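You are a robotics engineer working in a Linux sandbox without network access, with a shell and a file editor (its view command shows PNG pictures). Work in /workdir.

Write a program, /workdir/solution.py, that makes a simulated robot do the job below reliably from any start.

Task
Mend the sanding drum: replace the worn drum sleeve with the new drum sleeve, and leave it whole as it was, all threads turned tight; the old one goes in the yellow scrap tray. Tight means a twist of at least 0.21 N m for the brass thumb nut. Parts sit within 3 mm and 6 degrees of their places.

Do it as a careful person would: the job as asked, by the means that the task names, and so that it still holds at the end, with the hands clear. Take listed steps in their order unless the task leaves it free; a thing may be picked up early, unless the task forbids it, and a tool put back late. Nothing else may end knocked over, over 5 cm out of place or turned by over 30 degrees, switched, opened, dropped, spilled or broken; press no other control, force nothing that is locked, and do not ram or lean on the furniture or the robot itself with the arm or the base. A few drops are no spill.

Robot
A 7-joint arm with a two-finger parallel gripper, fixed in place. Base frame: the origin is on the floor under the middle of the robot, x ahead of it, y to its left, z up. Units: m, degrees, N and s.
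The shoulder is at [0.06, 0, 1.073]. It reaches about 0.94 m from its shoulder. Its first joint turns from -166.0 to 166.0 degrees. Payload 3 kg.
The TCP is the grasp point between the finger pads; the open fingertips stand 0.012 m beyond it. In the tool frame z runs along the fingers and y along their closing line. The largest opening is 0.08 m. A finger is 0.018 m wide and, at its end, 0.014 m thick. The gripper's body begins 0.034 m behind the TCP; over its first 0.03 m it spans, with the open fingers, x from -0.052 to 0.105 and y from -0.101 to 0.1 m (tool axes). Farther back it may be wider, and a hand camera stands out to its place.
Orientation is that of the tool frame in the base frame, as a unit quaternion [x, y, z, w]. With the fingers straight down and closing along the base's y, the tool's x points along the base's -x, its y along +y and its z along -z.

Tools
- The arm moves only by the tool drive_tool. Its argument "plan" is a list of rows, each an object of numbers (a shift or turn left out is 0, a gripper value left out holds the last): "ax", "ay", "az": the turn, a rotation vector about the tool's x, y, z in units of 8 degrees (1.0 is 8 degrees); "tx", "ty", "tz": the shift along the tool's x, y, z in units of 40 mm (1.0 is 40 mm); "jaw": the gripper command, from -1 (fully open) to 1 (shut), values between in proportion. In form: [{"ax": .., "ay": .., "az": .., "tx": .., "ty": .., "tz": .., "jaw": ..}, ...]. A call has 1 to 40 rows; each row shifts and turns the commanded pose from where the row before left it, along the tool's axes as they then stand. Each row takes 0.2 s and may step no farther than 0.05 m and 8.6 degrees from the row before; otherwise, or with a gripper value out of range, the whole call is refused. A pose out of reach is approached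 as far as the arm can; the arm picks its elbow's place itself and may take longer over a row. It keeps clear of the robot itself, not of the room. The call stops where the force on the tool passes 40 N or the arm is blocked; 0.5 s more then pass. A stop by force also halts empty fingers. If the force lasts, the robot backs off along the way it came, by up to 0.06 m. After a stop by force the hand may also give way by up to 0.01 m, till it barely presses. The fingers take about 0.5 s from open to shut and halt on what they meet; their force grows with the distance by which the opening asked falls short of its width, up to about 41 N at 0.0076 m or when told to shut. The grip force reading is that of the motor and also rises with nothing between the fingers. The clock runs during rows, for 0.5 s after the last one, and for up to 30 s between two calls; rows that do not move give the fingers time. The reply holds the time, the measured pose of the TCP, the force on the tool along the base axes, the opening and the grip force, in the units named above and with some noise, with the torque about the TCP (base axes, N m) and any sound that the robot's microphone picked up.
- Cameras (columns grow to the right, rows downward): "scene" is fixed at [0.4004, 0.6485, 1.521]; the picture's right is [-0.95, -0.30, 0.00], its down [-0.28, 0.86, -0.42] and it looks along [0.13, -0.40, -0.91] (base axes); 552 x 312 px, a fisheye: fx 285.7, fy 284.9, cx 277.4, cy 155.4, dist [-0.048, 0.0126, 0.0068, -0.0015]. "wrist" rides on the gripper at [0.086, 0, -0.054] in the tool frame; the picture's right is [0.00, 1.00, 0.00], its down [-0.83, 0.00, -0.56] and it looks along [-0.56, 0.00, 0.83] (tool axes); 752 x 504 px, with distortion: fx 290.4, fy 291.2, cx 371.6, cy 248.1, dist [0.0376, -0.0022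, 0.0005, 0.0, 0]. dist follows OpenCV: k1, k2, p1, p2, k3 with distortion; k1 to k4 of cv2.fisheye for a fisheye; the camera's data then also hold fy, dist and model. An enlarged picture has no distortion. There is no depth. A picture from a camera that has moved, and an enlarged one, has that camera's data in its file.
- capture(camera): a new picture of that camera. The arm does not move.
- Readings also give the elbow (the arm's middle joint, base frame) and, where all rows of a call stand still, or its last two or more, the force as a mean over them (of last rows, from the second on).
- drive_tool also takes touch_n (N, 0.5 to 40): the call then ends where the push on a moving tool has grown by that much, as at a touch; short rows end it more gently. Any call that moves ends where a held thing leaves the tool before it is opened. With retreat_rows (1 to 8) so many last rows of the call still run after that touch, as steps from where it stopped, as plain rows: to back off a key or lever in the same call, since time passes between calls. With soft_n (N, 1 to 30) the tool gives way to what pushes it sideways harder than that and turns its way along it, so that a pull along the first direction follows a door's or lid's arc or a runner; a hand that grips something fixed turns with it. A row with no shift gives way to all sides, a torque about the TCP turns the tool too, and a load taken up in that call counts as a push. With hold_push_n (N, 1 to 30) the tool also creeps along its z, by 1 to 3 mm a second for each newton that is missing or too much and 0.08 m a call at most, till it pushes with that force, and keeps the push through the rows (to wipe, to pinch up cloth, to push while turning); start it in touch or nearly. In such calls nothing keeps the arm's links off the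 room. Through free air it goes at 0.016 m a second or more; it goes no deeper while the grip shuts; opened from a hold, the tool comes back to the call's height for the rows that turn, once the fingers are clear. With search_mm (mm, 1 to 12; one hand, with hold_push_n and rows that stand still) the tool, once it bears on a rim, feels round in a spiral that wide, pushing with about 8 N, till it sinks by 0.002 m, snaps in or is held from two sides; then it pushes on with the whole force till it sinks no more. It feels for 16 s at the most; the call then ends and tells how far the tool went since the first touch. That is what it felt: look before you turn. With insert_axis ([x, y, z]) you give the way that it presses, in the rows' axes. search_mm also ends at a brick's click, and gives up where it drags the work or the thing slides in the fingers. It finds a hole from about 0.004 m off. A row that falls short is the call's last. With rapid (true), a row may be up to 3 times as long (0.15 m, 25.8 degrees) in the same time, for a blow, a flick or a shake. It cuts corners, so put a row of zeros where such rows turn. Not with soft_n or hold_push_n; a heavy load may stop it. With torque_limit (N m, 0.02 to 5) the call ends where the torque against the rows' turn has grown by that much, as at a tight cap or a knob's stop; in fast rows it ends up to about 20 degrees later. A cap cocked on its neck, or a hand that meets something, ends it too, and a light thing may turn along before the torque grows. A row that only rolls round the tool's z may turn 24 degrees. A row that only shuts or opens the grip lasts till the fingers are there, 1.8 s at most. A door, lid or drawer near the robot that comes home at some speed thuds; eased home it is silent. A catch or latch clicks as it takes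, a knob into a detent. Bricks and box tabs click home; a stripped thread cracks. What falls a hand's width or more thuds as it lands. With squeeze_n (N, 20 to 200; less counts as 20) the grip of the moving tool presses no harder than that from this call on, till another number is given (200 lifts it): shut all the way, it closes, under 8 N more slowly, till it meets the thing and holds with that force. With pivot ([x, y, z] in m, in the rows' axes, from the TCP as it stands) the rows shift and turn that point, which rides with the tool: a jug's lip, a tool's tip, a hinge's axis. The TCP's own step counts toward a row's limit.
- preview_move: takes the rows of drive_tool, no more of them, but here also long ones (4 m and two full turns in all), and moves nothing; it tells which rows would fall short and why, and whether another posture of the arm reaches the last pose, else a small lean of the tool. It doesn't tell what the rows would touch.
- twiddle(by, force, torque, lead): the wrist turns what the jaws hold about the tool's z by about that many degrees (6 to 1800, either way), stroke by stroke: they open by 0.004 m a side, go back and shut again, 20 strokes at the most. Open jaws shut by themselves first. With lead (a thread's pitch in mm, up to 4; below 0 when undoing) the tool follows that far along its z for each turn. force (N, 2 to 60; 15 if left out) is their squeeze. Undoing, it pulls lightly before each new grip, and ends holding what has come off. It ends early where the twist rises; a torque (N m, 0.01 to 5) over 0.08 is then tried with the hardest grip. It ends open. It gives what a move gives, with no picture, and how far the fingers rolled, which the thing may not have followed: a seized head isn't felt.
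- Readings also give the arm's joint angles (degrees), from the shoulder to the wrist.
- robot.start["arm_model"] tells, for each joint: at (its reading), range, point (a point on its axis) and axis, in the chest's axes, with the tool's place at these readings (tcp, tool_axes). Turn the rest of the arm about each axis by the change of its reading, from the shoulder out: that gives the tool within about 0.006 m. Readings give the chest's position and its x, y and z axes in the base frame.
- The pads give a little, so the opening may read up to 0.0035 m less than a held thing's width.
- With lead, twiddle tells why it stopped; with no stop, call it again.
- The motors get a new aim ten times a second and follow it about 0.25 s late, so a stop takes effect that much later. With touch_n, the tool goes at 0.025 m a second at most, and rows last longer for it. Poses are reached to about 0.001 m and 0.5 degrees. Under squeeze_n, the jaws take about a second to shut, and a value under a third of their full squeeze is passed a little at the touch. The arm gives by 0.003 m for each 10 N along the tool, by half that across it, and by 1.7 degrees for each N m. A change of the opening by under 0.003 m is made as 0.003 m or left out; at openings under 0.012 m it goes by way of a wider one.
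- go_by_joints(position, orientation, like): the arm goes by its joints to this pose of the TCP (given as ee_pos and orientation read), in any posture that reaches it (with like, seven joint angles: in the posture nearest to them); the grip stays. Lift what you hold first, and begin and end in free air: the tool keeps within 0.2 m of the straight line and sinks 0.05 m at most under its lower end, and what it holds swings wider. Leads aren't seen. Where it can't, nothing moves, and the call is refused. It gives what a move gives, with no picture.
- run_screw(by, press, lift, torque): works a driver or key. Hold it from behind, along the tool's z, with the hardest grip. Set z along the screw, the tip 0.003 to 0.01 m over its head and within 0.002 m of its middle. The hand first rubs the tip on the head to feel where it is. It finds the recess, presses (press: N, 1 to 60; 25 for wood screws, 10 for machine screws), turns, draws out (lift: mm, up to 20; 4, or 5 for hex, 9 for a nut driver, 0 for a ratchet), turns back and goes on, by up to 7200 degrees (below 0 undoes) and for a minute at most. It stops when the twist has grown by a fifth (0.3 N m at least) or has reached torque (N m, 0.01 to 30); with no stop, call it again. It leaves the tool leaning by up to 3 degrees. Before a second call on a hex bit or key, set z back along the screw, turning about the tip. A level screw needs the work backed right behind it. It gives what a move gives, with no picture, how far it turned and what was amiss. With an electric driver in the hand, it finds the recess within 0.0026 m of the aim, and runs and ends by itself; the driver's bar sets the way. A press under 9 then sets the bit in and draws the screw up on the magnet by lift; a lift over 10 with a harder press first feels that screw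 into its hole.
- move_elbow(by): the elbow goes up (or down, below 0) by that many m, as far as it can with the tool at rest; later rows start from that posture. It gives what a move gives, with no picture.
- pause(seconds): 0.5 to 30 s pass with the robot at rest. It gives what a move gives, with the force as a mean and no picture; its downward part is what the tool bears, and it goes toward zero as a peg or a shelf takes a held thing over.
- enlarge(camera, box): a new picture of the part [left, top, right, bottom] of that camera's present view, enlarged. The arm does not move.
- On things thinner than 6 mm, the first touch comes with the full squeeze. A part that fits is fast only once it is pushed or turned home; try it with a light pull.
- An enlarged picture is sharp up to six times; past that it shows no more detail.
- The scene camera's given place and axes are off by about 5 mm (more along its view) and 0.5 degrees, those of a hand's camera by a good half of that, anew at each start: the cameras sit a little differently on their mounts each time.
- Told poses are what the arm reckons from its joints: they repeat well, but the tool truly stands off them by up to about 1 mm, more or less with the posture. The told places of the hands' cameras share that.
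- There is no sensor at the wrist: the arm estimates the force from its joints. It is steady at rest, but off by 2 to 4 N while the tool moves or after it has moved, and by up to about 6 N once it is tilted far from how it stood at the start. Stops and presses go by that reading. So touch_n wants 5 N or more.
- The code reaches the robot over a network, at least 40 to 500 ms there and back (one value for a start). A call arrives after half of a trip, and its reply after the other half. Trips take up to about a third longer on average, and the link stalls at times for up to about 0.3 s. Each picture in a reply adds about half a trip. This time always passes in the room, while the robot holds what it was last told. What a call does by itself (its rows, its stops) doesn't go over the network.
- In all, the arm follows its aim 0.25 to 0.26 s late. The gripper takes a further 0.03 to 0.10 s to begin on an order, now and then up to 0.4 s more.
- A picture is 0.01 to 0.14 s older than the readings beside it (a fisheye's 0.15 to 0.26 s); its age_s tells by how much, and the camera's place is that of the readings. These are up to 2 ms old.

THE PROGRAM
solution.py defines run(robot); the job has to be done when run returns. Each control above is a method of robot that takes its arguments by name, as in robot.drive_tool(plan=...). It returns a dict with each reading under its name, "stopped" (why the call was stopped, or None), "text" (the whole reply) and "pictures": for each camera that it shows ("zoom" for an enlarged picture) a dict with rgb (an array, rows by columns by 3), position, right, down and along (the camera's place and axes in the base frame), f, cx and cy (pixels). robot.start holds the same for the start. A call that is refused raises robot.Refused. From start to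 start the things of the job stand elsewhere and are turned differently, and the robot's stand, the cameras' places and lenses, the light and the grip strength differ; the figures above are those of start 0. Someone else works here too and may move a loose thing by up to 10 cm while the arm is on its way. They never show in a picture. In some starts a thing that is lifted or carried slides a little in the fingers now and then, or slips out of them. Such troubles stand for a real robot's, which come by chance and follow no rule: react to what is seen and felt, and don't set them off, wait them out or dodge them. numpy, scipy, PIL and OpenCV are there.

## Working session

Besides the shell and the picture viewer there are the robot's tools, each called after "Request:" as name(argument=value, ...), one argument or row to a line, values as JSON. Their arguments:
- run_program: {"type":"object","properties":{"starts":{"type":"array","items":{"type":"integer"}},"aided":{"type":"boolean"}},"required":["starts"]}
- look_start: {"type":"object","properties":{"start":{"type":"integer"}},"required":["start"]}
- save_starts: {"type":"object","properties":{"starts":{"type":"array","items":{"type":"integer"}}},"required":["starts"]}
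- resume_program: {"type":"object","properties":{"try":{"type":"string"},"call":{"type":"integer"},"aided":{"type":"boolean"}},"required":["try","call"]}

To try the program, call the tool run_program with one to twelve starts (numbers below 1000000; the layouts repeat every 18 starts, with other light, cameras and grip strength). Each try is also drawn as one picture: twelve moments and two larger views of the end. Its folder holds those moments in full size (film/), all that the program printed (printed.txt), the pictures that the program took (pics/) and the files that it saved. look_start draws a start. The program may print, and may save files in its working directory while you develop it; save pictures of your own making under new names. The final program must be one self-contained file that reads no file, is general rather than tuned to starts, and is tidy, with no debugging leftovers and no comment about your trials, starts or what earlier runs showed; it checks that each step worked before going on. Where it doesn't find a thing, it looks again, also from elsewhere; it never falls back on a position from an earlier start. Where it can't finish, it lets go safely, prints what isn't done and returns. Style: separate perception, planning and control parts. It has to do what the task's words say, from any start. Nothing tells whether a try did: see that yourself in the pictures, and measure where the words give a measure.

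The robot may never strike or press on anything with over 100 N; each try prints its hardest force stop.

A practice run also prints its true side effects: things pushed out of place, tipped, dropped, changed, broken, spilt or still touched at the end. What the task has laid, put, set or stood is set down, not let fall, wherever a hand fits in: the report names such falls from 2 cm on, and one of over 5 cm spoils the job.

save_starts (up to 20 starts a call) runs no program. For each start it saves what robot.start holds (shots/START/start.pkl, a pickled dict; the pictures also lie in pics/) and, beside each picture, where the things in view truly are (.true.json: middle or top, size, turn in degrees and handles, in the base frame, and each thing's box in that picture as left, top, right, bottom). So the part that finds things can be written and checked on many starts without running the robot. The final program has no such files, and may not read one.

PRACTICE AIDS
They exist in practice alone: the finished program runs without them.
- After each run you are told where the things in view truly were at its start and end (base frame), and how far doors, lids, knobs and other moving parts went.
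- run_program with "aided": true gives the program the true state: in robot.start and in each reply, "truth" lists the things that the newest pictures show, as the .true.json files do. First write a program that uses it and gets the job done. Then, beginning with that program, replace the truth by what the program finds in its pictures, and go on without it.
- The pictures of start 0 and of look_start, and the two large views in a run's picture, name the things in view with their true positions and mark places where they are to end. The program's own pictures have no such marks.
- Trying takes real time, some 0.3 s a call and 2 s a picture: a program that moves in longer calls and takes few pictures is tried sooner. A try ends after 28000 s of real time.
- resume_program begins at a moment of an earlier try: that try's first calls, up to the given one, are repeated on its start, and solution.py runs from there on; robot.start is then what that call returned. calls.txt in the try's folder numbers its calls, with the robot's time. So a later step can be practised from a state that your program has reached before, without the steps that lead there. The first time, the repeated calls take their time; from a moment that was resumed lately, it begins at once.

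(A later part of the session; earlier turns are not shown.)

```bash
cd /workdir; sed -n 480,900p dev/main.py
```

```text
    side = np.arange(-half, half, cell)
    points = np.stack(np.meshgrid(side + middle[0], side + middle[1], [z]), -1)[:, :, 0]
    return points, sample(view.lab, view.project(points)), view.shows(points)


def detect_standing(view, part, middle, levels, cover=()):
    """A part that stands on one of the levels, found by the ring of its top."""
    cell = 0.0015
    reach = int(part.body.radius / cell) + 3
    x, y = np.meshgrid(*[np.arange(-reach, reach + 1.0)] * 2)
    r = np.maximum(np.hypot(x, y), 1)
    ring = np.exp(-0.5 * (r - part.body.radius / cell) ** 2)
    ring /= ring.sum()
    candidates = []
    for level in levels:
        points, lab, shown = ground_plan(view, middle, level + part.height, cell)
        field = edge_directions(lab) * shown[..., None]
        votes = (cv2.filter2D(field[..., 0], -1, ring * (x * x - y * y) / r ** 2)
                 + cv2.filter2D(field[..., 1], -1, ring * 2 * x * y / r ** 2))
        peaks = (votes > 0.3) & (votes == cv2.dilate(votes, np.ones((9, 9), np.uint8)))
        candidates += [(v, upright(p - part.height * UP)) for v, p in zip(votes[peaks], points[peaks])]
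    candidates = [c[1] for c in sorted(candidates, key=lambda c: -c[0]) if has_colour(view, part, c[1])]
    found = [fit_part(view, part, guess, 0.004, 0.006, cover) for guess in candidates[:8]]
    found = [(agreement(view, part.shape, pose, cover), pose) for pose in found if pose is not None]
    return [pose for _, pose in sorted(found, key=lambda f: -f[0])]


def clutter(view, spot, radius=0.045):
    """How much of the ground round a spot is edges, or is not shown."""
    _, lab, shown = ground_plan(view, spot, spot[2], 0.002, radius)
    busy = np.linalg.norm(edge_directions(lab), axis=2) > 0.7
    return float(np.mean(busy) + 0.1 * np.mean(~shown))


def solve_mount(sightings, height):
    """The camera's error on its mount, from sightings of one point whose height is known.

    Each sighting is the told camera pose and the point in the camera's frame.
    Gives the correction, the point, and the worst sideways misfit.
    """
    def mount(x):
        return Pose(x[:3], Rot.from_rotvec(x[3:6]))

    def errors(x):
        return np.array([(told * mount(x)).apply(seen) - [x[6], x[7], height] for told, seen in sightings])

    def misfit(x):
        return np.concatenate([(errors(x) / [2e-4, 2e-4, 5e-4]).ravel(), x[:3] / 0.004, x[3:6] / 0.006])

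    first = np.mean([told.apply(seen) for told, seen in sightings], axis=0)
    x = least_squares(misfit, np.append(np.zeros(6), first[:2]), x_scale=1e-3).x
    return mount(x), np.append(x[6:], height), np.abs(errors(x)[:, :2]).max()


class Eye:
    """Takes pictures with the hand camera."""

    def __init__(self, robot, arm):
        self.robot, self.arm = robot, arm
        picture = robot.start['pictures']['wrist']
        self.camera_in_tool = arm.pose.inv() * told_camera(picture)
        self.mount = Pose(np.zeros(3), Rot.identity())
        self.first = self.view(picture)

    def view(self, picture):
        return View(picture, self.camera_in_tool, self.arm.opening, self.mount)

    def wide(self):
        return self.view(self.robot.capture(camera='wrist')['pictures']['wrist'])

    def close(self, things, margin=0.012):
        """An enlarged picture of some (shape, pose) pairs."""
        points = np.vstack([pose.apply(rim(prism.radius + margin, z, prism.sides, prism.stretch)[0])
                            for shape, pose in things for prism in shape for z in (prism.low, prism.high)])
        px = self.first.project(points, self.arm.pose * self.camera_in_tool * self.mount)
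        size = np.array(self.first.rgb.shape[1::-1])
        half = np.clip((px.max(0) - px.min(0)) / 2, size / 7, size / 2)
        middle = np.clip((px.max(0) + px.min(0)) / 2, half, size - half)
        box = [int(v) for v in np.append(middle - half, middle + half)]
        return self.view(self.robot.enlarge(camera='wrist', box=box)['pictures']['zoom'])


# ====================================================================== planning

def hand(position, yaw, lean=0.0):
    """A tool pose with the fingers down. The camera looks towards yaw, and the fingers lean that way."""
    turn = Rot.from_euler('z', yaw, degrees=True) * Rot.from_euler('y', 180 - lean, degrees=True)
    return Pose(np.array(position, float), turn)


def hand_points(opening):
    """Points on the underside of the fingers, the gripper's body and the camera (tool frame)."""
    points = [(x, y, -0.034) for x in np.linspace(-0.052, 0.105, 17) for y in np.linspace(-0.1, 0.1, 21)]
    for side in (-1, 1):
        for x in (-0.009, 0.009):
            points += [(x, side * (opening / 2 + y), FINGERTIP) for y in (0.0, 0.007, 0.014)]
            points += [(x, side * (opening / 2 + 0.018 + 0.04 * k), -0.006 - 0.028 * k) for k in np.linspace(0, 1, 6)]
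    return np.array(points)


def clearance(tool, opening, obstacles):
    """The least room between the hand, come down from above, and (shape, pose) obstacles."""
    points = tool.apply(hand_points(opening))
    room = np.inf
    for shape, pose in obstacles:
        local = pose.local(points)
        for prism in shape:
            if prism.sides == 4:
                beside = (np.abs(local[:, :2]) - [prism.radius * prism.stretch, prism.radius]).max(1)
            else:
                beside = np.linalg.norm(local[:, :2], axis=1) - prism.radius
            past = local[:, 2] - prism.high
            if pose.tilt > 45:
                past = np.maximum(past, prism.low - local[:, 2])
            room = min(room, np.maximum(beside, past).min())
    return room


class Reach:
    """What the arm can reach without being stretched straight."""
    ARM, WRIST_OFFSET, HAND = 0.692, 0.088, 0.207

    def __init__(self, start):
        self.shoulder = np.array(start['chest position']) + start['arm_model']['point'][1]

    def facing(self, point):
        return bearing(point - self.shoulder)

    def spare(self, tool):
        to_flange = tool.p - self.HAND * tool.axis - self.shoulder
        along = to_flange @ tool.axis
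        across = np.sqrt(max(to_flange @ to_flange - along ** 2, 0))
        return self.ARM - np.hypot(along, across - self.WRIST_OFFSET)

    def within(self, tool):
        """The pose itself, or the same drawn in towards the shoulder till it can be reached."""
        while self.spare(tool) < 0:
            tool = tool.shifted(-0.005 * direction(self.facing(tool.p)))
        return tool


def plan_hand(reach, point, opening, obstacles, top, leans, flats=None):
    """The best hand pose at a point: in reach up to the height top, clear of obstacles, little turned."""
    ahead = reach.facing(point)
    yaws = ahead + np.arange(-90, 151, 10.0)
    if flats is not None:
        yaws = ahead + wrap(flats - ahead, FLAT) + np.arange(-90, 151, FLAT)

    def cost(choice):
        yaw, lean = choice
        tool = hand(point, yaw, lean)
        spare = min(reach.spare(tool), reach.spare(tool.at_height(top)))
        room = clearance(tool, opening, obstacles)
        return abs(yaw - ahead) / 30 + lean / 5 + 1000 * max(-spare, 0) + 1000 * max(0.015 - room, 0)

    return hand(point, *min(((yaw, lean) for yaw in yaws for lean in leans), key=cost))


def plan_parking(view, drum, front, others):
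    """Free spots on the bench in front of the kit board, the best first."""
    ahead, aside = direction(front), direction(front + 90)
    spots = [drum.p + a * ahead + b * aside - BOARD_THICKNESS * UP
             for a in (0.18, 0.21, 0.24) for b in np.arange(-0.18, 0.181, 0.03)]

    def cost(spot):
        crowding = sum(max(0.13 - apart(spot, other), 0) for other in others)
        return 5 * clutter(view, spot) + 10 * crowding + apart(spot, drum.p)

    return sorted(spots, key=cost)


def stood_up(pose):
    """The same pose with its axis turned to the vertical by the shortest way."""
    return Pose(pose.p, Rot.align_vectors([UP], [pose.axis])[0] * pose.R)


# ======================================================================= control

class Arm:
    """Moves the tool by straight lines and keeps track of the commanded pose."""
    STEP, TURN, ROLL = 0.04, 8.0, 22.5

    def __init__(self, robot):
        self.robot = robot
        self.reading = robot.start
        self.aim = self.pose
        self.holding = False

    @property
    def pose(self):
        return Pose(np.array(self.reading['ee_pos'], float), Rot.from_quat(self.reading['orientation']))

    @property
    def opening(self):
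        return self.reading['gripper_width']

    @property
    def twist(self):
        """The torque that resists a clockwise turn, as seen from above."""
        return self.reading['ft_torque'][2]

    def drive(self, rows, **options):
        """Run rows; gives the reason if they were stopped."""
        for first in range(0, len(rows), 40):
            self.reading = self.robot.drive_tool(plan=rows[first:first + 40], **options)
            if self.reading['stopped']:
                self.aim = self.pose
                return self.reading['stopped']
        return None

    def rows(self, start, goal, step):
        turn = (start.R.inv() * goal.R).as_rotvec(degrees=True)
        shift = goal.p - start.p
        count = int(np.ceil(max(np.linalg.norm(shift) / step, np.linalg.norm(turn) / self.TURN, 1)))
        rows = []
        for k in range(count):
            now = start.R * Rot.from_rotvec(turn * k / count, degrees=True)
            values = np.append(now.inv().apply(shift) / 0.04, turn / 8) / count
            rows.append(dict(zip(('tx', 'ty', 'tz', 'ax', 'ay', 'az'), map(float, values))))
        return rows

    def follow(self, goals, step, **options):
        rows = []
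        for goal in goals:
            rows += self.rows(self.aim, goal, step)
            self.aim = goal
        stopped = self.drive(rows, **options)
        if self.holding and self.opening < self.holding - 0.006:
            self.holding = False
            raise Trouble('the part has slipped out of the fingers')
        return stopped

    def move(self, *goals, step=STEP):
        """Through free air."""
        stopped = self.follow(goals, step)
        if stopped:
            raise Trouble(f'the arm was stopped: {stopped}')
        if np.linalg.norm(self.pose.p - goals[-1].p) > 0.008:
            self.aim = self.pose
            raise Trouble('the arm fell short of its goal')

    def settle(self, goal, step=STEP, within=0.0006):
        """Move to a pose and trim off the error that is left."""
        self.move(goal, step=step)
        for _ in range(2):
            error = self.pose.p - goal.p
            turn = (goal.R.inv() * self.pose.R).as_rotvec()
            if np.linalg.norm(error * [1, 1, 0.6]) < within and np.degrees(np.linalg.norm(turn)) < 0.5:
                break
            self.aim = goal.nudged(0.5 * np.append(error, turn))
            self.move(goal)

    def feel(self, goal, push=6, step=0.003):
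        """Move till something is met; True if so. Only a stop that repeats counts."""
        last = None
        for _ in range(6):
            if not self.follow([goal], step, touch_n=push):
                return False
            if last is not None and np.linalg.norm(self.pose.p - last) < 0.001:
                break
            last = self.pose.p
        return True

    def roll(self, angle, rate=ROLL, rise=0.0, **options):
        """Turn about the vertical tool axis, counter-clockwise from above; True if it was stopped."""
        count = int(np.ceil(abs(angle) / rate))
        rows = [{'az': float(-angle / count / 8)} for _ in range(count)]
        if rise:
            rows.insert(count // 2, {'tz': float(-rise / 0.04)})
        self.aim = self.aim.turned(angle).shifted(rise * UP)
        return bool(self.drive(rows, **options))

    def rest(self):
        self.drive([{}, {}])

    def open(self, width=WIDE_OPEN):
        self.holding = False
        if abs(self.opening - min(width, WIDE_OPEN)) > 0.002:
            self.drive([{'jaw': float(max(1 - 2 * width / WIDE_OPEN, -1))}])

    def shut(self, squeeze=HARD):
        self.drive([{'jaw': 1}], squeeze_n=squeeze)

    def grip(self, part):
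        self.shut(part.squeeze)
        if not -0.004 < self.opening - part.width < 0.003:
            self.open(part.width + 0.02)
            raise Trouble(f'the fingers did not shut on the {part.name}')
        self.holding = part.width


# ======================================================================= the job

class Job:
    ATTEMPTS = 5
    STROKE = 180.0

    def __init__(self, robot):
        self.arm = Arm(robot)
        self.eye = Eye(robot, self.arm)
        self.reach = Reach(robot.start)
        self.drum = None
        self.tray = None
        self.overview = None
        self.where = {}        # last known pose of each part
        self.held = None
        self.grasp = None      # the held part's pose in the tool frame

    def steps(self):
        return [('find and measure the drum', self.measure_drum),
                ('find the new sleeve and the tray', self.survey),
                ('unscrew the nut', self.unscrew),
                ('take the nut off', lambda: self.park(NUT)),
                ('take the washer off', lambda: self.park(WASHER)),
                ('put the worn sleeve in the scrap tray', self.scrap),
                ('fit the new sleeve', lambda: self.fit_on(NEW)),
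                ('fit the washer', lambda: self.fit_on(WASHER)),
                ('start the nut on its thread', self.start_nut),
                ('turn the nut tight', self.tighten),
                ('check the result', self.inspect)]

    def attempt(self, step):
        for _ in range(self.ATTEMPTS):
            try:
                return step()
            except Trouble as trouble:
                print(f'  trouble: {trouble}')
                self.let_go()
        raise GiveUp('it failed too often')

    # ---- what is where

    @property
    def ahead(self):
        return self.reach.facing(self.drum.p)

    @property
    def levels(self):
        board = self.drum.p[2]
        return board - BOARD_THICKNESS, board, board + BASE.high

    def seat(self, part):
        return self.drum.shifted(part.seat * UP)

    def on_drum(self, part):
        return part is not self.held and part in self.where and apart(self.where[part].p, self.drum.p) < 0.008

    def things(self, but=None):
        """(shape, pose) of the parts that stand about or sit on the drum."""
        return [(part.shape, pose) for part, pose in self.where.items() if part not in (but, self.held)]

    def obstacles(self, but=None):
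        return self.things(but) + [(DRUM, self.drum)] + ([((TRAY,), self.tray)] if self.tray else [])

    def cover(self, view, but=None):
        """What may hide something else in a picture."""
        in_hand = [(self.held.shape, view.tool * self.grasp)] if self.held not in (None, but) else []
        return self.things(but) + in_hand

    def set_drum(self, pose, keep=None):
        """Note a new pose of the drum, and move the parts on it along."""
        for part in [part for part in self.where if self.on_drum(part) and part is not keep]:
            self.where[part] = pose * self.drum.inv() * self.where[part]
        self.drum = pose

    # ---- getting about

    def safe_height(self):
        hanging = self.held.hold if self.held else FINGERTIP
        return self.drum.p[2] + SPINDLE_TOP + 0.012 + hanging + 0.018

    def travel(self, goal):
        """Up, across above everything, and down to a pose."""
        start = self.arm.aim
        step = 0.025 if self.held else Arm.STEP
        z = max(self.safe_height(), min(start.p[2], goal.p[2]))
        if apart(start.p, goal.p) < 0.02:
            z = max(start.p[2], goal.p[2])
        start, over = start.at_height(max(z, start.p[2])), goal.at_height(max(z, goal.p[2]))
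        turn = wrap(goal.yaw - self.reach.facing(goal.p) - 45) - wrap(start.yaw - self.reach.facing(start.p) - 45)
        half_way = [Pose((start.p + over.p) / 2, start.turned(turn / 2).R)] if abs(turn) > 120 else []
        self.arm.move(*[self.reach.within(p) for p in [start] + half_way + [over]], goal, step=step)

    def look_from_above(self, point, back=0.14, height=0.29, yaw=None):
        yaw = self.reach.facing(point) if yaw is None else yaw
        position = point - back * direction(yaw)
        self.travel(self.reach.within(hand(np.append(position[:2], self.drum.p[2] + height), yaw)))
        return self.eye.wide()

    def vantages(self, point):
        """Wide pictures of the bench round a point, each from somewhere else."""
        facing = self.reach.facing(point)
        yield self.look_from_above(point)
        for turn in (50, -50):
            yield self.look_from_above(point, 0.08, 0.25, facing + turn)
        for along, aside in ((0, 0), (0, 0.2), (0, -0.2), (-0.2, 0.15), (-0.2, -0.15)):
            yield self.look_from_above(self.drum.p + along * direction(self.ahead) + aside * direction(self.ahead + 90))
        yield self.look_from_above(self.drum.p, -0.02, 0.25, self.ahead + 150)

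    # ---- finding things

    def find_drum(self):
        def views():
            yield self.eye.wide() if self.drum else self.eye.first
            now = self.reach.facing(self.arm.pose.p)
            height = self.reach.shoulder[2]
            self.arm.move(self.arm.aim.at_height(max(self.arm.aim.p[2], height)))
            for yaw in sorted(range(-100, 101, 40), key=lambda y: abs(y - 20)):
                arc = np.linspace(now, yaw, int(abs(yaw - now) / 25) + 2)[1:]
                self.arm.move(*[hand(self.reach.shoulder + 0.42 * direction(a), a, 10) for a in arc])
                now = yaw
                yield self.eye.wide()

        for view in views():
            found = detect_drum(view)
            if found is not None:
                self.drum = found
                return
        raise Trouble('the drum is not to be seen')

    def sight_cap(self, tool):
```

```bash
cd /workdir; sed -n 900,1330p dev/main.py
```

```text
    def sight_cap(self, tool):
        """The washer and the nut from one tool pose: the told camera, and where the camera sees them."""
        self.travel(tool)
        view = self.eye.close([(CAP, self.drum)], 0.02)
        cap = fit(view, CAP, [self.drum], SHIFT, 0.02, 0.015)
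        if cap is None:
            raise Trouble('the nut is not where the drum was seen')
        self.drum = Pose(cap.p, self.drum.R)
        top = cap.p + (NUT.seat + NUT.height) * UP
        return view.told, view.camera.local(top)

    def measure_drum(self):
        """Find the drum and learn the camera's error: see the nut from several sides, then touch it."""
        self.find_drum()
        closer = detect_drum(self.look_from_above(self.drum.p, 0.08, 0.28))
        if closer is None:
            raise Trouble('the drum is not where it was seen')
        self.drum = closer
        top = NUT.seat + NUT.height
        sightings = []
        for height, turn in ((0.09, 0), (0.035, -70), (0.035, 10), (0.035, 90)):
            sightings.append(self.sight_cap(hand(self.drum.p + (top + height) * UP, self.ahead + turn)))
        _, point, misfit = solve_mount(sightings, self.drum.p[2] + top)
        if misfit > 0.001:
            raise Trouble('the views of the nut do not agree')
        self.arm.move(hand(point + 0.03 * UP, self.ahead))
        self.arm.shut()
        if not self.arm.feel(self.arm.aim.shifted(-0.035 * UP), push=5, step=0.002):
            raise Trouble('the nut was not felt')
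        height = self.arm.pose.p[2] - FINGERTIP
        self.arm.move(hand(point + 0.06 * UP, self.ahead))
        self.arm.open()
        self.eye.mount, point, _ = solve_mount(sightings, height)
        self.drum = Pose(point - top * UP, self.drum.R)
        self.where = {part: self.seat(part) for part in (WORN, WASHER, NUT)}

    def survey(self):
        self.overview = self.look_from_above(self.drum.p, 0.17, 0.3)
        self.tray = detect_tray(self.overview, self.drum.p[2], self.things())
        self.search(NEW, self.overview)
        if self.tray is None:
            self.find_tray()

    def find_tray(self):
        for view in self.vantages(self.tray.p if self.tray else self.drum.p):
            found = detect_tray(view, self.drum.p[2], self.cover(view))
            if found is not None:
                self.tray = found
                return
        raise Trouble('the scrap tray is not to be seen')

    def spot(self, part, view):
        """Note where a part stands, if a wide picture shows it."""
        levels = self.levels + (self.seat(part).p[2],)
        for pose in detect_standing(view, part, self.drum.p, levels, self.cover(view, part)):
            others = [p for other, p in self.where.items() if other is not part and not self.on_drum(other)]
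            on_spindle = apart(pose.p, self.drum.p) < 0.01
            supported = abs(pose.p[2] - self.seat(part).p[2]) < 0.016 if on_spindle else pose.p[2] < levels[2] + 0.01
            if supported and pose.p[2] > levels[0] - 0.01 and all(apart(pose.p, p.p) > 0.02 for p in others):
                self.where[part] = pose
                return True
        return False

    def search(self, part, view=None):
        if view is not None and self.spot(part, view):
            return
        for view in self.vantages(self.where.get(part, self.drum).p):
            if self.spot(part, view):
                return
        raise Trouble(f'the {part.name} is not to be seen')

    def see_drum(self, view):
        """Bring the drum's pose up to date from a close picture; False if it is not there."""
        found = fit(view, DRUM, [self.drum.turned(a) for a in (0, 5, -5)], LEVEL + SPIN, 0.006, 0, self.cover(view), 0.5)
        if found is not None:
            self.set_drum(found)
        return found is not None

    def refind_drum(self):
        for view in self.vantages(self.drum.p):
            in_hand = self.cover(view)[len(self.things()):]
            guesses = [upright(found[0] - BASE.high * UP, self.drum.yaw + wrap(found[3] - self.drum.yaw, 90))
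                       for found in (rectangle_on_level(view, hull, self.levels[2])
                                     for hull in blobs(-view.lab[..., 2], range(20, -9, -4)))
                       if found is not None and 0.1 < found[2] and found[1] < 0.16]
            found = fit(view, (BASE,), guesses, LEVEL + SPIN, 0.02, 0, in_hand)
            if found is not None:
                self.set_drum(found)
                return
        raise Trouble('the drum is not to be seen')

    def see(self, part, span=0.012, rise=0.006):
        """Bring a part's pose up to date from a close picture; False if it is not there."""
        things = [(part.shape, self.where[part])]
        view = self.eye.close(things, span + 0.004)
        found = fit_part(view, part, self.where[part], span, rise, self.cover(view, part))
        if found is not None:
            self.where[part] = found
        return found is not None

    def see_grasp(self, view):
        found = fit_held(view, self.held, view.tool * self.grasp)
        if found is None:
            raise Trouble(f'the {self.held.name} does not sit well in the fingers')
        self.grasp = view.tool.inv() * found

    # ---- taking and putting down

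    def opening_for(self, part):
        return min(part.width + 0.02, WIDE_OPEN)

    def plan_grip(self, part, lean=None):
        pose = self.where[part]
        point = pose.p + part.hold * UP
        if lean is not None and self.on_drum(part):
            return hand(point, self.ahead, lean)
        leans = range(lean or 0, 31, 5) if part.body is SLEEVE else (0,)
        obstacles = [] if self.on_drum(part) else self.obstacles(part)
        top = self.safe_height() + part.hold - FINGERTIP
        return plan_hand(self.reach, point, self.opening_for(part), obstacles, top, leans)

    def take(self, part, lean=None):
        """Look at a part, grip it and lift it clear."""
        if self.held is part:
            return
        self.arm.open(self.opening_for(part))
        for _ in range(4):
            before = self.where[part]
            over = max(part.height + 0.025 - part.hold + FINGERTIP, 0.05 * (self.on_drum(part) and part is WORN))
            self.travel(self.plan_grip(part, lean).shifted(over * UP))
            if not self.see(part):
                self.search(part)
            elif np.linalg.norm(self.where[part].p - before.p) < 0.008:
                break
        else:
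            raise Trouble(f'the {part.name} is not to be found')
        grip = self.plan_grip(part, lean)
        self.travel(grip.shifted(over * UP))
        if self.arm.feel(grip.shifted(0.004 * UP), step=0.005):
            raise Trouble(f'the fingers met something at the {part.name}')
        self.arm.settle(grip)
        self.arm.grip(part)
        self.lift(part)

    def lift(self, part):
        rise = 0.015
        if self.on_drum(part):
            rise = self.drum.p[2] + SPINDLE_TOP + 0.008 - self.where[part].p[2]
        self.held, self.grasp = part, self.arm.pose.inv() * self.where[part]
        if self.arm.feel(self.arm.aim.shifted(rise * UP), push=8, step=0.005):
            raise Trouble(f'the {part.name} does not come free')

    def check_grasp(self):
        self.see_grasp(self.eye.close([(self.held.shape, self.arm.pose * self.grasp)]))

    def tool_for(self, position, yaw):
        """The tool pose, looking towards yaw, that stands the held part upright at a position."""
        part = stood_up(self.arm.aim * self.grasp)
        tool = Pose(position, part.R) * self.grasp.inv()
        return Pose(position, part.turned(yaw - tool.yaw).R) * self.grasp.inv()

    def release(self):
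        part = self.held
        self.where[part] = self.arm.pose * self.grasp
        self.held = None
        self.arm.open(self.opening_for(part))
        return part

    def back_off(self, part):
        top = max(self.where[part].p[2] + part.height, self.drum.p[2] + SPINDLE_TOP * self.on_drum(part))
        self.arm.move(self.arm.aim.at_height(top + FINGERTIP + 0.02), step=0.015)

    def set_down(self, position, yaw):
        """Stand the held part at a position, feeling for the ground, and see that it stays there."""
        self.travel(self.tool_for(position + 0.02 * UP, yaw))
        self.check_grasp()
        self.arm.move(self.tool_for(position + 0.008 * UP, yaw), step=0.01)
        if not self.arm.feel(self.arm.aim.shifted(-0.02 * UP), push=5, step=0.002):
            raise Trouble('no ground was felt')
        part = self.release()
        self.back_off(part)
        if not self.see(part):
            raise Trouble(f'the {part.name} does not stand where it was put')

    def free_spot(self):
        front = self.drum.yaw + 90 * round(wrap(self.ahead + 180 - self.drum.yaw) / 90)
        others = [pose.p for _, pose in self.things()]
        spot = plan_parking(self.overview, self.drum, front, others)[0]
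        return spot, self.reach.facing(spot)

    def let_go(self):
        """Get to a safe state: nothing in the hand, and the hand above everything."""
        try:
            if self.held is not None and self.arm.holding:
                part = self.held
                below = self.arm.pose * self.grasp
                if apart(below.p, self.drum.p) < 0.008 and below.p[2] < self.drum.p[2] + SPINDLE_TOP - 0.003:
                    self.arm.feel(self.arm.aim.shifted((self.seat(part).p[2] - below.p[2]) * UP))
                else:
                    spot, yaw = self.free_spot()
                    self.travel(self.tool_for(spot + 0.03 * UP, yaw))
                    self.arm.feel(self.arm.aim.shifted(-0.06 * UP), push=5)
                self.release()
        except Trouble as trouble:
            print(f'  trouble: {trouble}')
        if self.held is not None and not self.arm.holding:
            self.where[self.held] = upright(np.append(self.arm.pose.p[:2], self.where[self.held].p[2]))
            self.held = None
        if self.held is None:
            self.arm.open()
        if self.drum is not None:
            self.arm.follow([self.arm.aim.at_height(max(self.arm.aim.p[2], self.safe_height()))], 0.015)

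    def park(self, part):
        self.take(part)
        self.set_down(*self.free_spot())

    def plan_drop_off(self, leans):
        point = self.tray.p + (TRAY_FLOOR + WORN.hold) * UP
        top = self.safe_height() + (0 if self.held else WORN.hold - FINGERTIP)
        return plan_hand(self.reach, point, WIDE_OPEN, self.obstacles(WORN), top, leans)

    def scrap(self):
        tool = self.plan_drop_off(range(0, 31, 5))
        lean = round(180 - tool.tilt)
        self.take(WORN, lean)
        for _ in range(3):
            before = self.tray
            self.travel(self.reach.within(hand(self.tray.p + 0.23 * UP + 0.03 * direction(tool.yaw), tool.yaw, lean)))
            view = self.eye.wide()
            found = detect_tray(view, self.drum.p[2], self.cover(view), self.tray)
            if found is None:
                self.find_tray()
            else:
                self.tray = found
                if apart(found.p, before.p) < 0.015:
                    break
            tool = self.plan_drop_off((lean,))
        else:
            raise Trouble('the scrap tray is not to be found')
        self.check_grasp()
        floor = self.tray.p + TRAY_FLOOR * UP
        wanted = self.tool_for(floor, tool.yaw)
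        self.set_down(floor + self.reach.within(wanted).p - wanted.p, tool.yaw)
        if not self.in_tray(WORN):
            raise Trouble('the worn sleeve is not in the tray')

    def in_tray(self, part):
        middle = self.tray.local(self.where[part].apply(part.height / 2 * UP))
        return (np.abs(middle) < [TRAY.radius * TRAY.stretch - 0.02, TRAY.radius - 0.02, 0.048]).all()

    # ---- putting on the drum

    def line_up(self, yaw):
        """Bring the held part upright just over the spindle, measuring both in one picture."""
        part = self.held
        for _ in range(4):
            before = self.drum
            self.travel(self.tool_for(self.drum.p + (SPINDLE_TOP + 0.03) * UP, yaw))
            view = self.eye.close([(DRUM, self.drum), (part.shape, self.arm.pose * self.grasp)], 0.006)
            self.see_grasp(view)
            if not self.see_drum(view):
                self.refind_drum()
            elif apart(before.p, self.drum.p) < 0.003 and (view.tool * self.grasp).tilt < 3:
                break
        else:
            raise Trouble('the drum is not to be found')
        entry = CORE.high + 0.002 if part.body is SLEEVE else SPINDLE_TOP
        self.arm.move(self.tool_for(self.drum.p + (entry + 0.006) * UP, yaw), step=0.01)
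        self.check_grasp()
        self.arm.settle(self.tool_for(self.drum.p + (entry + 0.003) * UP, yaw))

    def lower_on(self, depth, yaw):
        """Lower the held part over the spindle till its underside is at a height over the drum's."""
        for _ in range(3):
            self.line_up(yaw)
            self.arm.feel(self.tool_for(self.drum.p + (depth - 0.004) * UP, yaw), push=14 if self.held is NEW else 6, step=0.003)
            self.check_grasp()
            if (self.arm.pose * self.grasp).p[2] - self.drum.p[2] < depth + 0.002:
                return
            self.arm.move(self.tool_for(self.drum.p + (SPINDLE_TOP + 0.01) * UP, yaw), step=0.01)
        raise Trouble(f'the {self.held.name} does not go on')

    def seated(self, part):
        """Look whether a part sits in its place on the drum."""
        self.travel(hand(self.drum.p + (SPINDLE_TOP + 0.045) * UP, self.ahead))
        view = self.eye.close([(DRUM, self.drum)], 0.006)
        if not self.see_drum(view):
            return False
        found = fit_part(view, part, self.seat(part), 0.004, 0.006, self.cover(view, part), tilts=True)
        if found is None:
            return False
        self.where[part] = stood_up(found)
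        error = found.p - self.seat(part).p
        return np.linalg.norm(error[:2]) < 0.002 and abs(error[2]) < 0.0015 and found.tilt < 3

    def fit_on(self, part):
        self.take(part)
        self.lower_on(part.seat, self.ahead)
        self.back_off(self.release())
        if not self.seated(part):
            raise Trouble(f'the {part.name} does not sit in its place')

    # ---- the thread

    def nut_gap(self):
        return self.where[NUT].p[2] - self.seat(NUT).p[2]

    def stroke_start(self, sense):
        """Where a stroke begins, so that it stays in the middle of the wrist's range."""
        return self.ahead + 35 - sense * self.STROKE / 2

    def grip_nut(self, sense):
        """Wind the open hand back, look at the nut, and grip it by two flats."""
        def grip_pose():
            return hand(self.where[NUT].p + NUT.hold * UP, self.stroke_start(sense))

        self.arm.open(NUT.width + 0.014)
        if np.linalg.norm(self.arm.pose.p - grip_pose().p) > 0.004:
            self.travel(grip_pose().shifted(0.03 * UP))
            if not self.see(NUT):
                self.refind_drum()
                raise Trouble('the nut is not where it was')
            if self.arm.feel(grip_pose(), step=0.005):
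                raise Trouble('the fingers met something at the nut')
        else:
            middle = self.stroke_start(0)
            back = wrap(grip_pose().yaw - middle) - wrap(self.arm.aim.yaw - middle)
            if abs(back) > 1:
                self.arm.roll(back)
        if not self.see(NUT, 0.003, 0.002):
            raise Trouble('the nut is not to be seen between the fingers')
        self.set_drum(Pose(np.append(self.where[NUT].p[:2], self.drum.p[2]), self.drum.R), keep=NUT)
        off = self.arm.pose.inv() * grip_pose()
        if np.linalg.norm(off.p) > 0.001 or np.degrees(off.R.magnitude()) > 2:
            self.arm.settle(grip_pose())
        self.arm.grip(NUT)

    def turn_nut(self, angle, **options):
        """Turn the gripped nut, following its thread; True if the turn was stopped."""
        before = self.arm.pose.yaw
        stopped = self.arm.roll(angle, rise=angle / 360 * PITCH if abs(angle) > 60 else 0.0, **options)
        turned = angle + wrap(self.arm.pose.yaw - before - angle) if not stopped else wrap(self.arm.pose.yaw - before - angle / 2) + angle / 2
        self.where[NUT] = self.where[NUT].turned(turned).shifted(turned / 360 * PITCH * UP)
        return stopped

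    def unscrew(self):
        """Turn the nut till it has stopped rising, and lift it off."""
        gaps = []
        for _ in range(30):
            self.grip_nut(+1)
            gaps.append(self.nut_gap())
            if len(gaps) > 2 and gaps[-1] - gaps[-3] < PITCH / 2.5:
                if gaps[-1] < 0.004:
                    raise Trouble('the nut does not come undone')
                return self.lift(NUT)
            if gaps[-1] < 0.0007:
                self.turn_nut(FLAT, rate=5)
                self.turn_nut(self.STROKE - FLAT)
            else:
                self.turn_nut(self.STROKE)
        raise Trouble('the nut does not come off')

    def start_nut(self):
        """Set the nut on the spindle and turn it, pressing lightly, till the thread draws it down."""
        self.take(NUT)
        self.lower_on(NUT.seat + 0.0095, self.stroke_start(-1))
        self.where[NUT] = stood_up(self.arm.pose * self.grasp)
        self.held = None
        first = self.nut_gap()
        for _ in range(5):
            self.arm.aim = self.arm.pose
            self.arm.move(self.arm.aim.shifted(-0.001 * UP))
            self.turn_nut(-self.STROKE, rate=15, torque_limit=0.4)
            self.grip_nut(-1)
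            if self.nut_gap() < first - 0.8 * PITCH:
                return
        raise Trouble('the nut does not take its thread')

    def tighten(self):
        """Run the nut down, then ease it onto its seat till the twist is well over what is asked."""
        for _ in range(30):
            if not self.arm.holding:
                self.grip_nut(-1)
            free_run = FLAT * np.floor((self.nut_gap() - 0.0005) / PITCH * 360 / FLAT)
            turned = float(np.clip(free_run, 0, self.STROKE))
            stopped = turned > 0 and self.turn_nut(-turned, torque_limit=0.4)
            if turned < self.STROKE or stopped:
                if self.ease_home(self.STROKE - turned + FLAT * stopped):
                    return
            self.arm.open(NUT.width + 0.014)
        raise Trouble('the nut does not get tight')

    def ease_home(self, room):
        """Turn slowly by at most room; True once the nut has borne the twist wanted."""
        self.arm.rest()
        idle, width = self.arm.twist, self.arm.opening
        while room > 0:
            loaded = self.arm.twist - idle > 0.2
            angle = 4.0 if loaded else 16.0
            self.turn_nut(-angle, rate=2 if loaded else 4, torque_limit=0.3)
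            room -= angle
            width = min(width, self.arm.opening)
            if self.arm.twist - idle > 0.4 or self.arm.opening - width > 0.0003:
                self.arm.rest()
                twist = self.arm.twist
                self.arm.open(NUT.width + 0.014)
                self.arm.rest()
                return twist - self.arm.twist > 0.28
        return False

    def inspect(self):
        self.arm.open()
        self.back_off(NUT)
        if not self.seated(NUT):
            raise GiveUp('the nut does not sit on the washer')
        self.arm.move(self.reach.within(self.arm.aim.shifted(0.1 * UP - 0.1 * direction(self.ahead))))


def run(robot):
    job = Job(robot)
    steps = job.steps()
    for number, (name, step) in enumerate(steps):
        print(name)
        try:
            job.attempt(step)
        except (GiveUp, robot.Refused) as reason:
            job.let_go()
            print(f'Stopped: {reason}. Not done: ' + '; '.join(name for name, _ in steps[number:]) + '.')
            return
    print('Done: the new sleeve is on, the nut is tight and the worn sleeve is in the scrap tray.')
```

```bash
cd /workdir; cat dev/off.py; cat dev/mont.py; ls runs/015_start0; ls runs/015_start0/pics | wc -l; nproc; free -g
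```

```text
import sys, glob, json, pickle, importlib.util
import numpy as np, cv2
sys.path.insert(0,'/workdir/dev')
import main as M
from main import Pose, Rot, UP
def P(x): return None if x is None else Pose(np.array(x[0]), Rot.from_quat(x[1]))
class Run:
    def __init__(s, d):
        s.d=d; s.fits=pickle.load(open(d+'/fits.pkl','rb'))
        fs=sorted(glob.glob(d+'/pics/*.png'), key=lambda f:(int(f.split('/')[-1].split('_')[0]), f))
        s.files=[f for f in fs if 'scene' not in f]
    def view(s, rec):
        f=s.files[rec['pic']]
        j=json.load(open(f[:-4]+'.json')); j['rgb']=cv2.imread(f)[:,:,::-1].copy()
        v=M.View(j, Pose(np.zeros(3),Rot.identity()), rec['opening'], Pose(np.zeros(3),Rot.identity()))
        v.camera=P(rec['camera']); v.tool=P(rec['tool'])
        return v
    def cover(s, rec):
        return [(tuple(M.Prism(*x) for x in sh), P(p)) for sh,p in rec['cover']]
def draw(v, shape, pose, cover=(), img=None, col=(0,255,0), sc=1):
    img=cv2.resize(v.rgb[:,:,::-1],None,fx=sc,fy=sc,interpolation=cv2.INTER_CUBIC) if img is None else img
    pts,_=M.outline(v,shape,pose,cover)
    for p in (v.project(pose.apply(pts))+0.5)*sc-0.5:
        cv2.circle(img,(int(round(p[0])),int(round(p[1]))),1,col,-1)
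    return img
import sys,cv2,numpy as np
out=sys.argv[1]; cols=int(sys.argv[2]); sc=float(sys.argv[3]); fs=sys.argv[4:]
ims=[cv2.imread(f) for f in fs]
W=int(max(i.shape[1] for i in ims)*sc);H=int(max(i.shape[0] for i in ims)*sc)
t=[]
for f,i in zip(fs,ims):
    i=cv2.resize(i,None,fx=sc,fy=sc,interpolation=cv2.INTER_AREA)[:H,:W]; c=np.zeros((H,W,3),np.uint8); c[:i.shape[0],:i.shape[1]]=i
    cv2.putText(c,'/'.join(f.split('/')[-3:]).replace('pics/',''),(3,14),0,0.45,(255,255,0),1); t.append(c)
while len(t)%cols: t.append(np.zeros((H,W,3),np.uint8))
cv2.imwrite(out,np.vstack([np.hstack(t[r:r+cols]) for r in range(0,len(t),cols)]))
calls.txt
film
film.png
fits.pkl
log.txt
pics
printed.txt
solution.py
264
2
               total        used        free      shared  buff/cache   available
Mem:               3           0           3           0           0           3
Swap:              0           0           0
```

```bash
cd /workdir; for s in 0 1 12; do echo "== $s"; grep -n -B7 -A2 "left the" runs/015_start$s/log.txt | cut -c1-210 | head -60; done
```

```text
== 0
== 1
377-[ 203   288.8]   drive n=7 {'touch_n': 6}  -> [0.3012 0.4673 0.7580] yaw 62.5 lean 0.2 F[-0.3 0.2 -0.1] Tz 0.09 w 0.0524 g 0 j7 8  
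378-[ 204   289.6]   drive n=1   -> [0.3011 0.4671 0.7537] yaw 62.5 lean 0.2 F[-0.5 0.0 -0.6] Tz 0.05 w 0.0524 g 0 j7 8  
379-[ 205   291.1]   drive n=1 {'squeeze_n': 200} jaw=1.00 -> [0.3012 0.4672 0.7538] yaw 62.5 lean 0.2 F[-0.3 0.1 -0.6] Tz 0.06 w 0.0322 g 37 j7 8  
380-[ 205   291.1] > lift nut
381-[ 206   292.5]   drive n=4 {'touch_n': 8}  -> [0.3013 0.4673 0.7693] yaw 62.5 lean 0.2 F[0.0 0.8 -3.7] Tz -0.17 w 0.0322 g 38 j7 8  
382-[ 206   292.5] > lower_on 0.1245 183.2
383-[ 206   292.5] > line_up 183.2
384:[ 207   293.9]   drive n=24   -> [0.3006 0.4663 0.8571] yaw 62.6 lean 0.3 F[0.6 0.1 0.0] Tz -0.06 w 0.0000 g 29 j7 5 STOP row 4: the held thing left the tool; the commande 
385-[ 207   293.9] < line_up raised Trouble: the part has slipped out of the fingers
386-[ 207   293.9] < lower_on raised Trouble: the part has slipped out of the fingers
== 12
392-[ 211   339.6]   enlarge pic#52 [268, 210, 483, 354]
393-[ 211   339.6]     fit NUT [0.3042 0.5405 0.7401] yaw -250.1 tilt 0.3 q 0.81 err_mm [1.2 0.5 0.1] true yaw 15.0 tilt 0 (0.2s)
394-[ 212   341.3]   drive n=3   -> [0.3041 0.5408 0.7929] yaw 65.5 lean 0.3 F[-0.4 0.4 -0.4] Tz -0.09 w 0.0526 g 0 j7 12  
395-[ 213   343.4]   drive n=7 {'touch_n': 6}  -> [0.3039 0.5404 0.7582] yaw 65.5 lean 0.3 F[-0.1 -0.1 0.5] Tz 0.08 w 0.0526 g 0 j7 13  
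396-[ 214   344.2]   drive n=1   -> [0.3042 0.5407 0.7551] yaw 65.5 lean 0.3 F[0.1 -1.2 0.7] Tz 0.08 w 0.0526 g 0 j7 13  
397-[ 215   345.2]   drive n=1 {'squeeze_n': 200} jaw=1.00 -> [0.3043 0.5407 0.7552] yaw 65.5 lean 0.3 F[0.1 -1.2 0.6] Tz 0.08 w 0.0324 g 32 j7 13  
398-[ 215   345.2] > lift nut
399:[ 216   347.0]   drive n=4 {'touch_n': 8}  -> [0.3045 0.5408 0.7700] yaw 65.5 lean 0.3 F[-0.6 -0.2 -1.6] Tz -0.14 w 0.0000 g 24 j7 13 STOP row 4: the held thing left the tool; the commande 
400-[ 216   347.0] < lift raised Trouble: the part has slipped out of the fingers
401-[ 216   347.0] < take raised Trouble: the part has slipped out of the fingers
--
645-[ 297   467.8]     fit NUT None q 0.00 (0.2s)
646-[ 298   470.4]   drive n=2   -> [0.4299 0.6685 0.9095] yaw -174.0 lean 4.4 F[-0.1 0.4 -1.7] Tz 0.08 w 0.0304 g 32 j7 -110  
647-[ 298   470.4] < lower_on raised Trouble: the nut does not go on
648-[ 298   470.4] < start_nut raised Trouble: the nut does not go on
649-[ 298   470.4] > let_go 
650-[ 298   470.4] > free_spot 
651-[ 299   475.7]   drive n=23   -> [0.3029 0.5421 0.7838] yaw 66.1 lean 4.5 F[-0.3 -1.0 -0.2] Tz -0.03 w 0.0304 g 0 j7 11  
652:[ 300   476.3]   drive n=21 {'touch_n': 5}  -> [0.3028 0.5415 0.7825] yaw 66.1 lean 4.5 F[0.7 -1.3 -0.1] Tz -0.04 w 0.0000 g 23 j7 11 STOP row 1: the held thing left the tool; the commande 
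653-[ 301   477.5]   drive n=1  jaw=-1.00 -> [0.3028 0.5416 0.7827] yaw 66.1 lean 4.5 F[0.7 -1.3 0.2] Tz -0.04 w 0.0796 g 0 j7 11  
654-[ 302   480.2]   drive n=10   -> [0.3030 0.5422 0.9282] yaw 66.1 lean 4.5 F[0.2 0.0 -1.3] Tz -0.07 w 0.0796 g 0 j7 7  
--
792-[ 352   554.3]   drive n=1   -> [0.3045 0.5415 0.7541] yaw 65.7 lean 0.1 F[0.2 -0.1 1.3] Tz 0.07 w 0.0530 g 0 j7 14  
793-[ 353   555.1]   drive n=1   -> [0.3036 0.5414 0.7542] yaw 65.7 lean 0.1 F[1.1 -0.2 1.0] Tz 0.07 w 0.0530 g 0 j7 14  
794-[ 354   556.7]   drive n=1 {'squeeze_n': 200} jaw=1.00 -> [0.3037 0.5414 0.7543] yaw 65.7 lean 0.1 F[1.1 -0.2 1.0] Tz 0.06 w 0.0304 g 32 j7 14  
795-[ 354   556.7] > lift nut
796-[ 355   558.1]   drive n=4 {'touch_n': 8}  -> [0.3037 0.5419 0.7695] yaw 65.7 lean 0.1 F[0.3 1.3 -1.5] Tz -0.05 w 0.0304 g 32 j7 14  
797-[ 355   558.1] > lower_on 0.1245 186.1
798-[ 355   558.1] > line_up 186.1
799:[ 356   559.5]   drive n=24   -> [0.3037 0.5409 0.8532] yaw 65.7 lean 0.3 F[0.1 0.4 -2.2] Tz -0.11 w 0.0000 g 16 j7 10 STOP row 4: the held thing left the tool; the commande 
800-[ 356   559.5] < line_up raised Trouble: the part has slipped out of the fingers
801-[ 356   559.5] < lower_on raised Trouble: the part has slipped out of the fingers
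```

```bash
cd /workdir; for s in 014_start0 014_start1 014_start12 014_start3 014_start4 014_start8 015_start2 015_start3 015_start4 015_start6 015_start8; do echo "== $s"; grep -n "left the\|slipped" runs/$s/log.txt | cut -c1-200 | head -4; done; head -c 1500 runs/015_start0/calls.txt
```

```text
== 014_start0
455:[ 265   414.8]   drive n=28 {'touch_n': 6}  -> [0.5326 0.5564 0.9067] yaw 49.5 lean 0.3 F[-0.6 -0.2 1.3] Tz 0.00 w 0.0378 g 0 j7 7 STOP stopped in row 10: the held thing left the tool; the command
456:[ 265   414.8] < lower_on raised Trouble: the part has slipped out of the fingers
457:[ 265   414.8] < fit_on raised Trouble: the part has slipped out of the fingers
== 014_start1
== 014_start12
354:[ 192   292.1]   drive n=13   -> [0.3913 0.4753 1.0069] yaw 54.7 lean 19.4 F[-0.4 0.2 0.1] Tz 0.11 w 0.0117 g 0 j7 1 STOP stopped in row 5: the held thing left the tool; the commanded pose is now 
== 014_start3
== 014_start4
== 014_start8
== 015_start2
== 015_start3
== 015_start4
== 015_start6
== 015_start8
1 1.1 s drive_tool
2 2.5 s drive_tool
3 2.8 s capture
4 6.4 s drive_tool
5 6.7 s capture
6 8.9 s drive_tool
7 9.2 s enlarge
8 12.7 s drive_tool
9 13.1 s enlarge
10 16.7 s drive_tool
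11 17.0 s enlarge
12 20.8 s drive_tool
13 21.1 s enlarge
14 24.8 s drive_tool
15 26.2 s drive_tool
16 29.1 s drive_tool
17 30.6 s drive_tool
18 31.8 s drive_tool
19 33.2 s drive_tool
20 35.6 s drive_tool
21 35.9 s capture
22 38.1 s drive_tool
23 40.7 s drive_tool
24 41.0 s enlarge
25 43.6 s drive_tool
26 43.9 s enlarge
27 45.2 s drive_tool
28 46.2 s drive_tool
29 47.9 s drive_tool
30 49.9 s drive_tool
31 52.3 s drive_tool
32 53.5 s drive_tool
33 56.0 s drive_tool
34 56.3 s enlarge
35 57.6 s drive_tool
36 58.6 s drive_tool
37 59.8 s drive_tool
38 61.8 s drive_tool
39 64.2 s drive_tool
40 65.4 s drive_tool
41 67.8 s drive_tool
42 68.2 s enlarge
43 70.2 s drive_tool
44 72.8 s drive_tool
45 74.2 s drive_tool
46 76.8 s drive_tool
47 77.1 s enlarge
48 79.1 s drive_tool
49 81.8 s drive_tool
50 82.8 s drive_tool
51 85.4 s drive_tool
52 85.7 s enlarge
53 87.2 s drive_tool
54 89.9 s drive_tool
55 91.1 s drive_tool
56 93.5 s drive_tool
57 93.8 s enlarge
58 95.8 s drive_tool
59 98.4 s drive_tool
60 99.6 s drive_tool
61 102.2 s drive_tool
62 102.5 s enlarge
63 104.5 s drive_tool
64 107.1 s drive_tool
65 108.1 s drive_tool
66 110.5 s drive_tool
67 110.8 s enlarge
68 112.3 s drive_tool
69 114.9 s drive_tool
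70 116.1 s drive_tool
71 118.8 s drive_tool
72 119.1 s enlarge
73 121.1 s drive_tool
74 123.7 s drive_tool
```

```bash
cd /workdir; grep -n -B6 -A3 "raised" runs/015_start0/log.txt | cut -c1-190 | head -50; cat runs/015_start0/printed.txt | head -30; ls runs/015_start0/film
```

```text
1179-[ 579   807.9]   drive n=4 {'torque_limit': 0.3}  -> [0.5292 0.5409 0.8866] yaw -209.5 lean 0.4 F[-0.4 -1.2 0.7] Tz -0.47 w 0.0304 g 41 j7 -89 STOP row 2: the torque grew by the amount 
1180-[ 579   807.9] < turn_nut = True
1181-[ 580   809.1]   drive n=2   -> [0.5293 0.5409 0.8865] yaw -209.2 lean 0.4 F[0.9 2.2 -0.6] Tz -0.34 w 0.0301 g 41 j7 -89  
1182-[ 581   810.5]   drive n=1  jaw=-0.16 -> [0.5293 0.5409 0.8866] yaw -208.7 lean 0.4 F[0.3 0.4 -0.4] Tz 0.01 w 0.0462 g 0 j7 -90  
1183-[ 582   811.7]   drive n=2   -> [0.5292 0.5409 0.8865] yaw -208.7 lean 0.4 F[0.2 0.4 -0.4] Tz 0.01 w 0.0462 g 0 j7 -90  
1184-[ 582   811.7] < ease_home = False
1185:[ 582   811.7] < tighten raised Trouble: the nut does not get tight
1186-[ 582   811.7] > let_go 
1187-[ 583   812.9]   drive n=1  jaw=-1.00 -> [0.5292 0.5409 0.8865] yaw -208.7 lean 0.4 F[0.4 0.4 -0.3] Tz 0.01 w 0.0800 g 0 j7 -90  
1188-[ 584   814.3]   drive n=3   -> [0.5297 0.5410 0.9284] yaw -208.7 lean 0.4 F[-0.6 0.2 -2.0] Tz -0.02 w 0.0800 g 0 j7 -90  
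--
2036-[ 984  1271.2]   drive n=4 {'torque_limit': 0.3}  -> [0.5248 0.5245 0.8869] yaw -186.8 lean 0.2 F[0.7 1.0 1.0] Tz -0.13 w 0.0322 g 41 j7 -110 STOP row 2: the torque grew by the amount a
2037-[ 984  1271.2] < turn_nut = True
2038-[ 985  1272.4]   drive n=2   -> [0.5248 0.5245 0.8869] yaw -186.7 lean 0.3 F[2.7 1.5 1.0] Tz -0.16 w 0.0322 g 42 j7 -110  
2039-[ 986  1273.6]   drive n=1  jaw=-0.16 -> [0.5246 0.5244 0.8867] yaw -186.7 lean 0.3 F[-0.1 -1.4 0.8] Tz -0.16 w 0.0462 g 0 j7 -110  
2040-[ 987  1274.8]   drive n=2   -> [0.5245 0.5245 0.8867] yaw -186.7 lean 0.3 F[-0.3 -1.4 1.0] Tz -0.16 w 0.0462 g 0 j7 -110  
2041-[ 987  1274.8] < ease_home = False
2042:[ 987  1274.8] < tighten raised Trouble: the nut does not get tight
2043-[ 987  1274.8] > let_go 
2044-[ 988  1276.0]   drive n=1  jaw=-1.00 -> [0.5245 0.5245 0.8867] yaw -186.7 lean 0.3 F[-0.3 -1.4 0.9] Tz -0.15 w 0.0800 g 0 j7 -110  
2045-[ 989  1277.4]   drive n=3   -> [0.5244 0.5239 0.9276] yaw -186.7 lean 0.3 F[-1.1 -0.2 -1.3] Tz -0.03 w 0.0800 g 0 j7 -111  
--
2451-[1185  1497.5]   drive n=3   -> [0.5238 0.5117 0.9199] yaw -188.7 lean 0.3 F[-1.2 -0.5 0.4] Tz -0.07 w 0.0800 g 0 j7 -109  
2452-[1185  1497.5] > seated nut
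2453-[1186  1501.9]   drive n=18   -> [0.5235 0.5124 0.9310] yaw 47.5 lean 0.3 F[-1.5 -0.4 -0.5] Tz -0.11 w 0.0800 g 0 j7 6  
2454-[1187  1501.9]   enlarge pic#130 [269, 80, 484, 295]
2455-[1187  1501.9]     fit DRUM None q 0.00 (0.2s)
2456-[1187  1501.9] < seated = False
2457:[1187  1501.9] < inspect raised GiveUp: the nut does not sit on the washer
2458-[1187  1501.9] > let_go 
2459-[1188  1503.6]   drive n=1   -> [0.5236 0.5123 0.9309] yaw 47.6 lean 0.3 F[-1.6 -0.4 -0.5] Tz -0.09 w 0.0800 g 0 j7 5  
find and measure the drum
find the new sleeve and the tray
unscrew the nut
take the nut off
take the washer off
put the worn sleeve in the scrap tray
fit the new sleeve
fit the washer
start the nut on its thread
turn the nut tight
  trouble: the nut does not get tight
  trouble: the nut does not get tight
check the result
Stopped: the nut does not sit on the washer. Not done: check the result.
calls 1188 pics 130 clock 1503.6
00_0s.png
01_50s.png
02_100s.png
03_144s.png
04_223s.png
05_351s.png
06_540s.png
07_702s.png
08_864s.png
09_1010s.png
10_1242s.png
11_1504s.png
```

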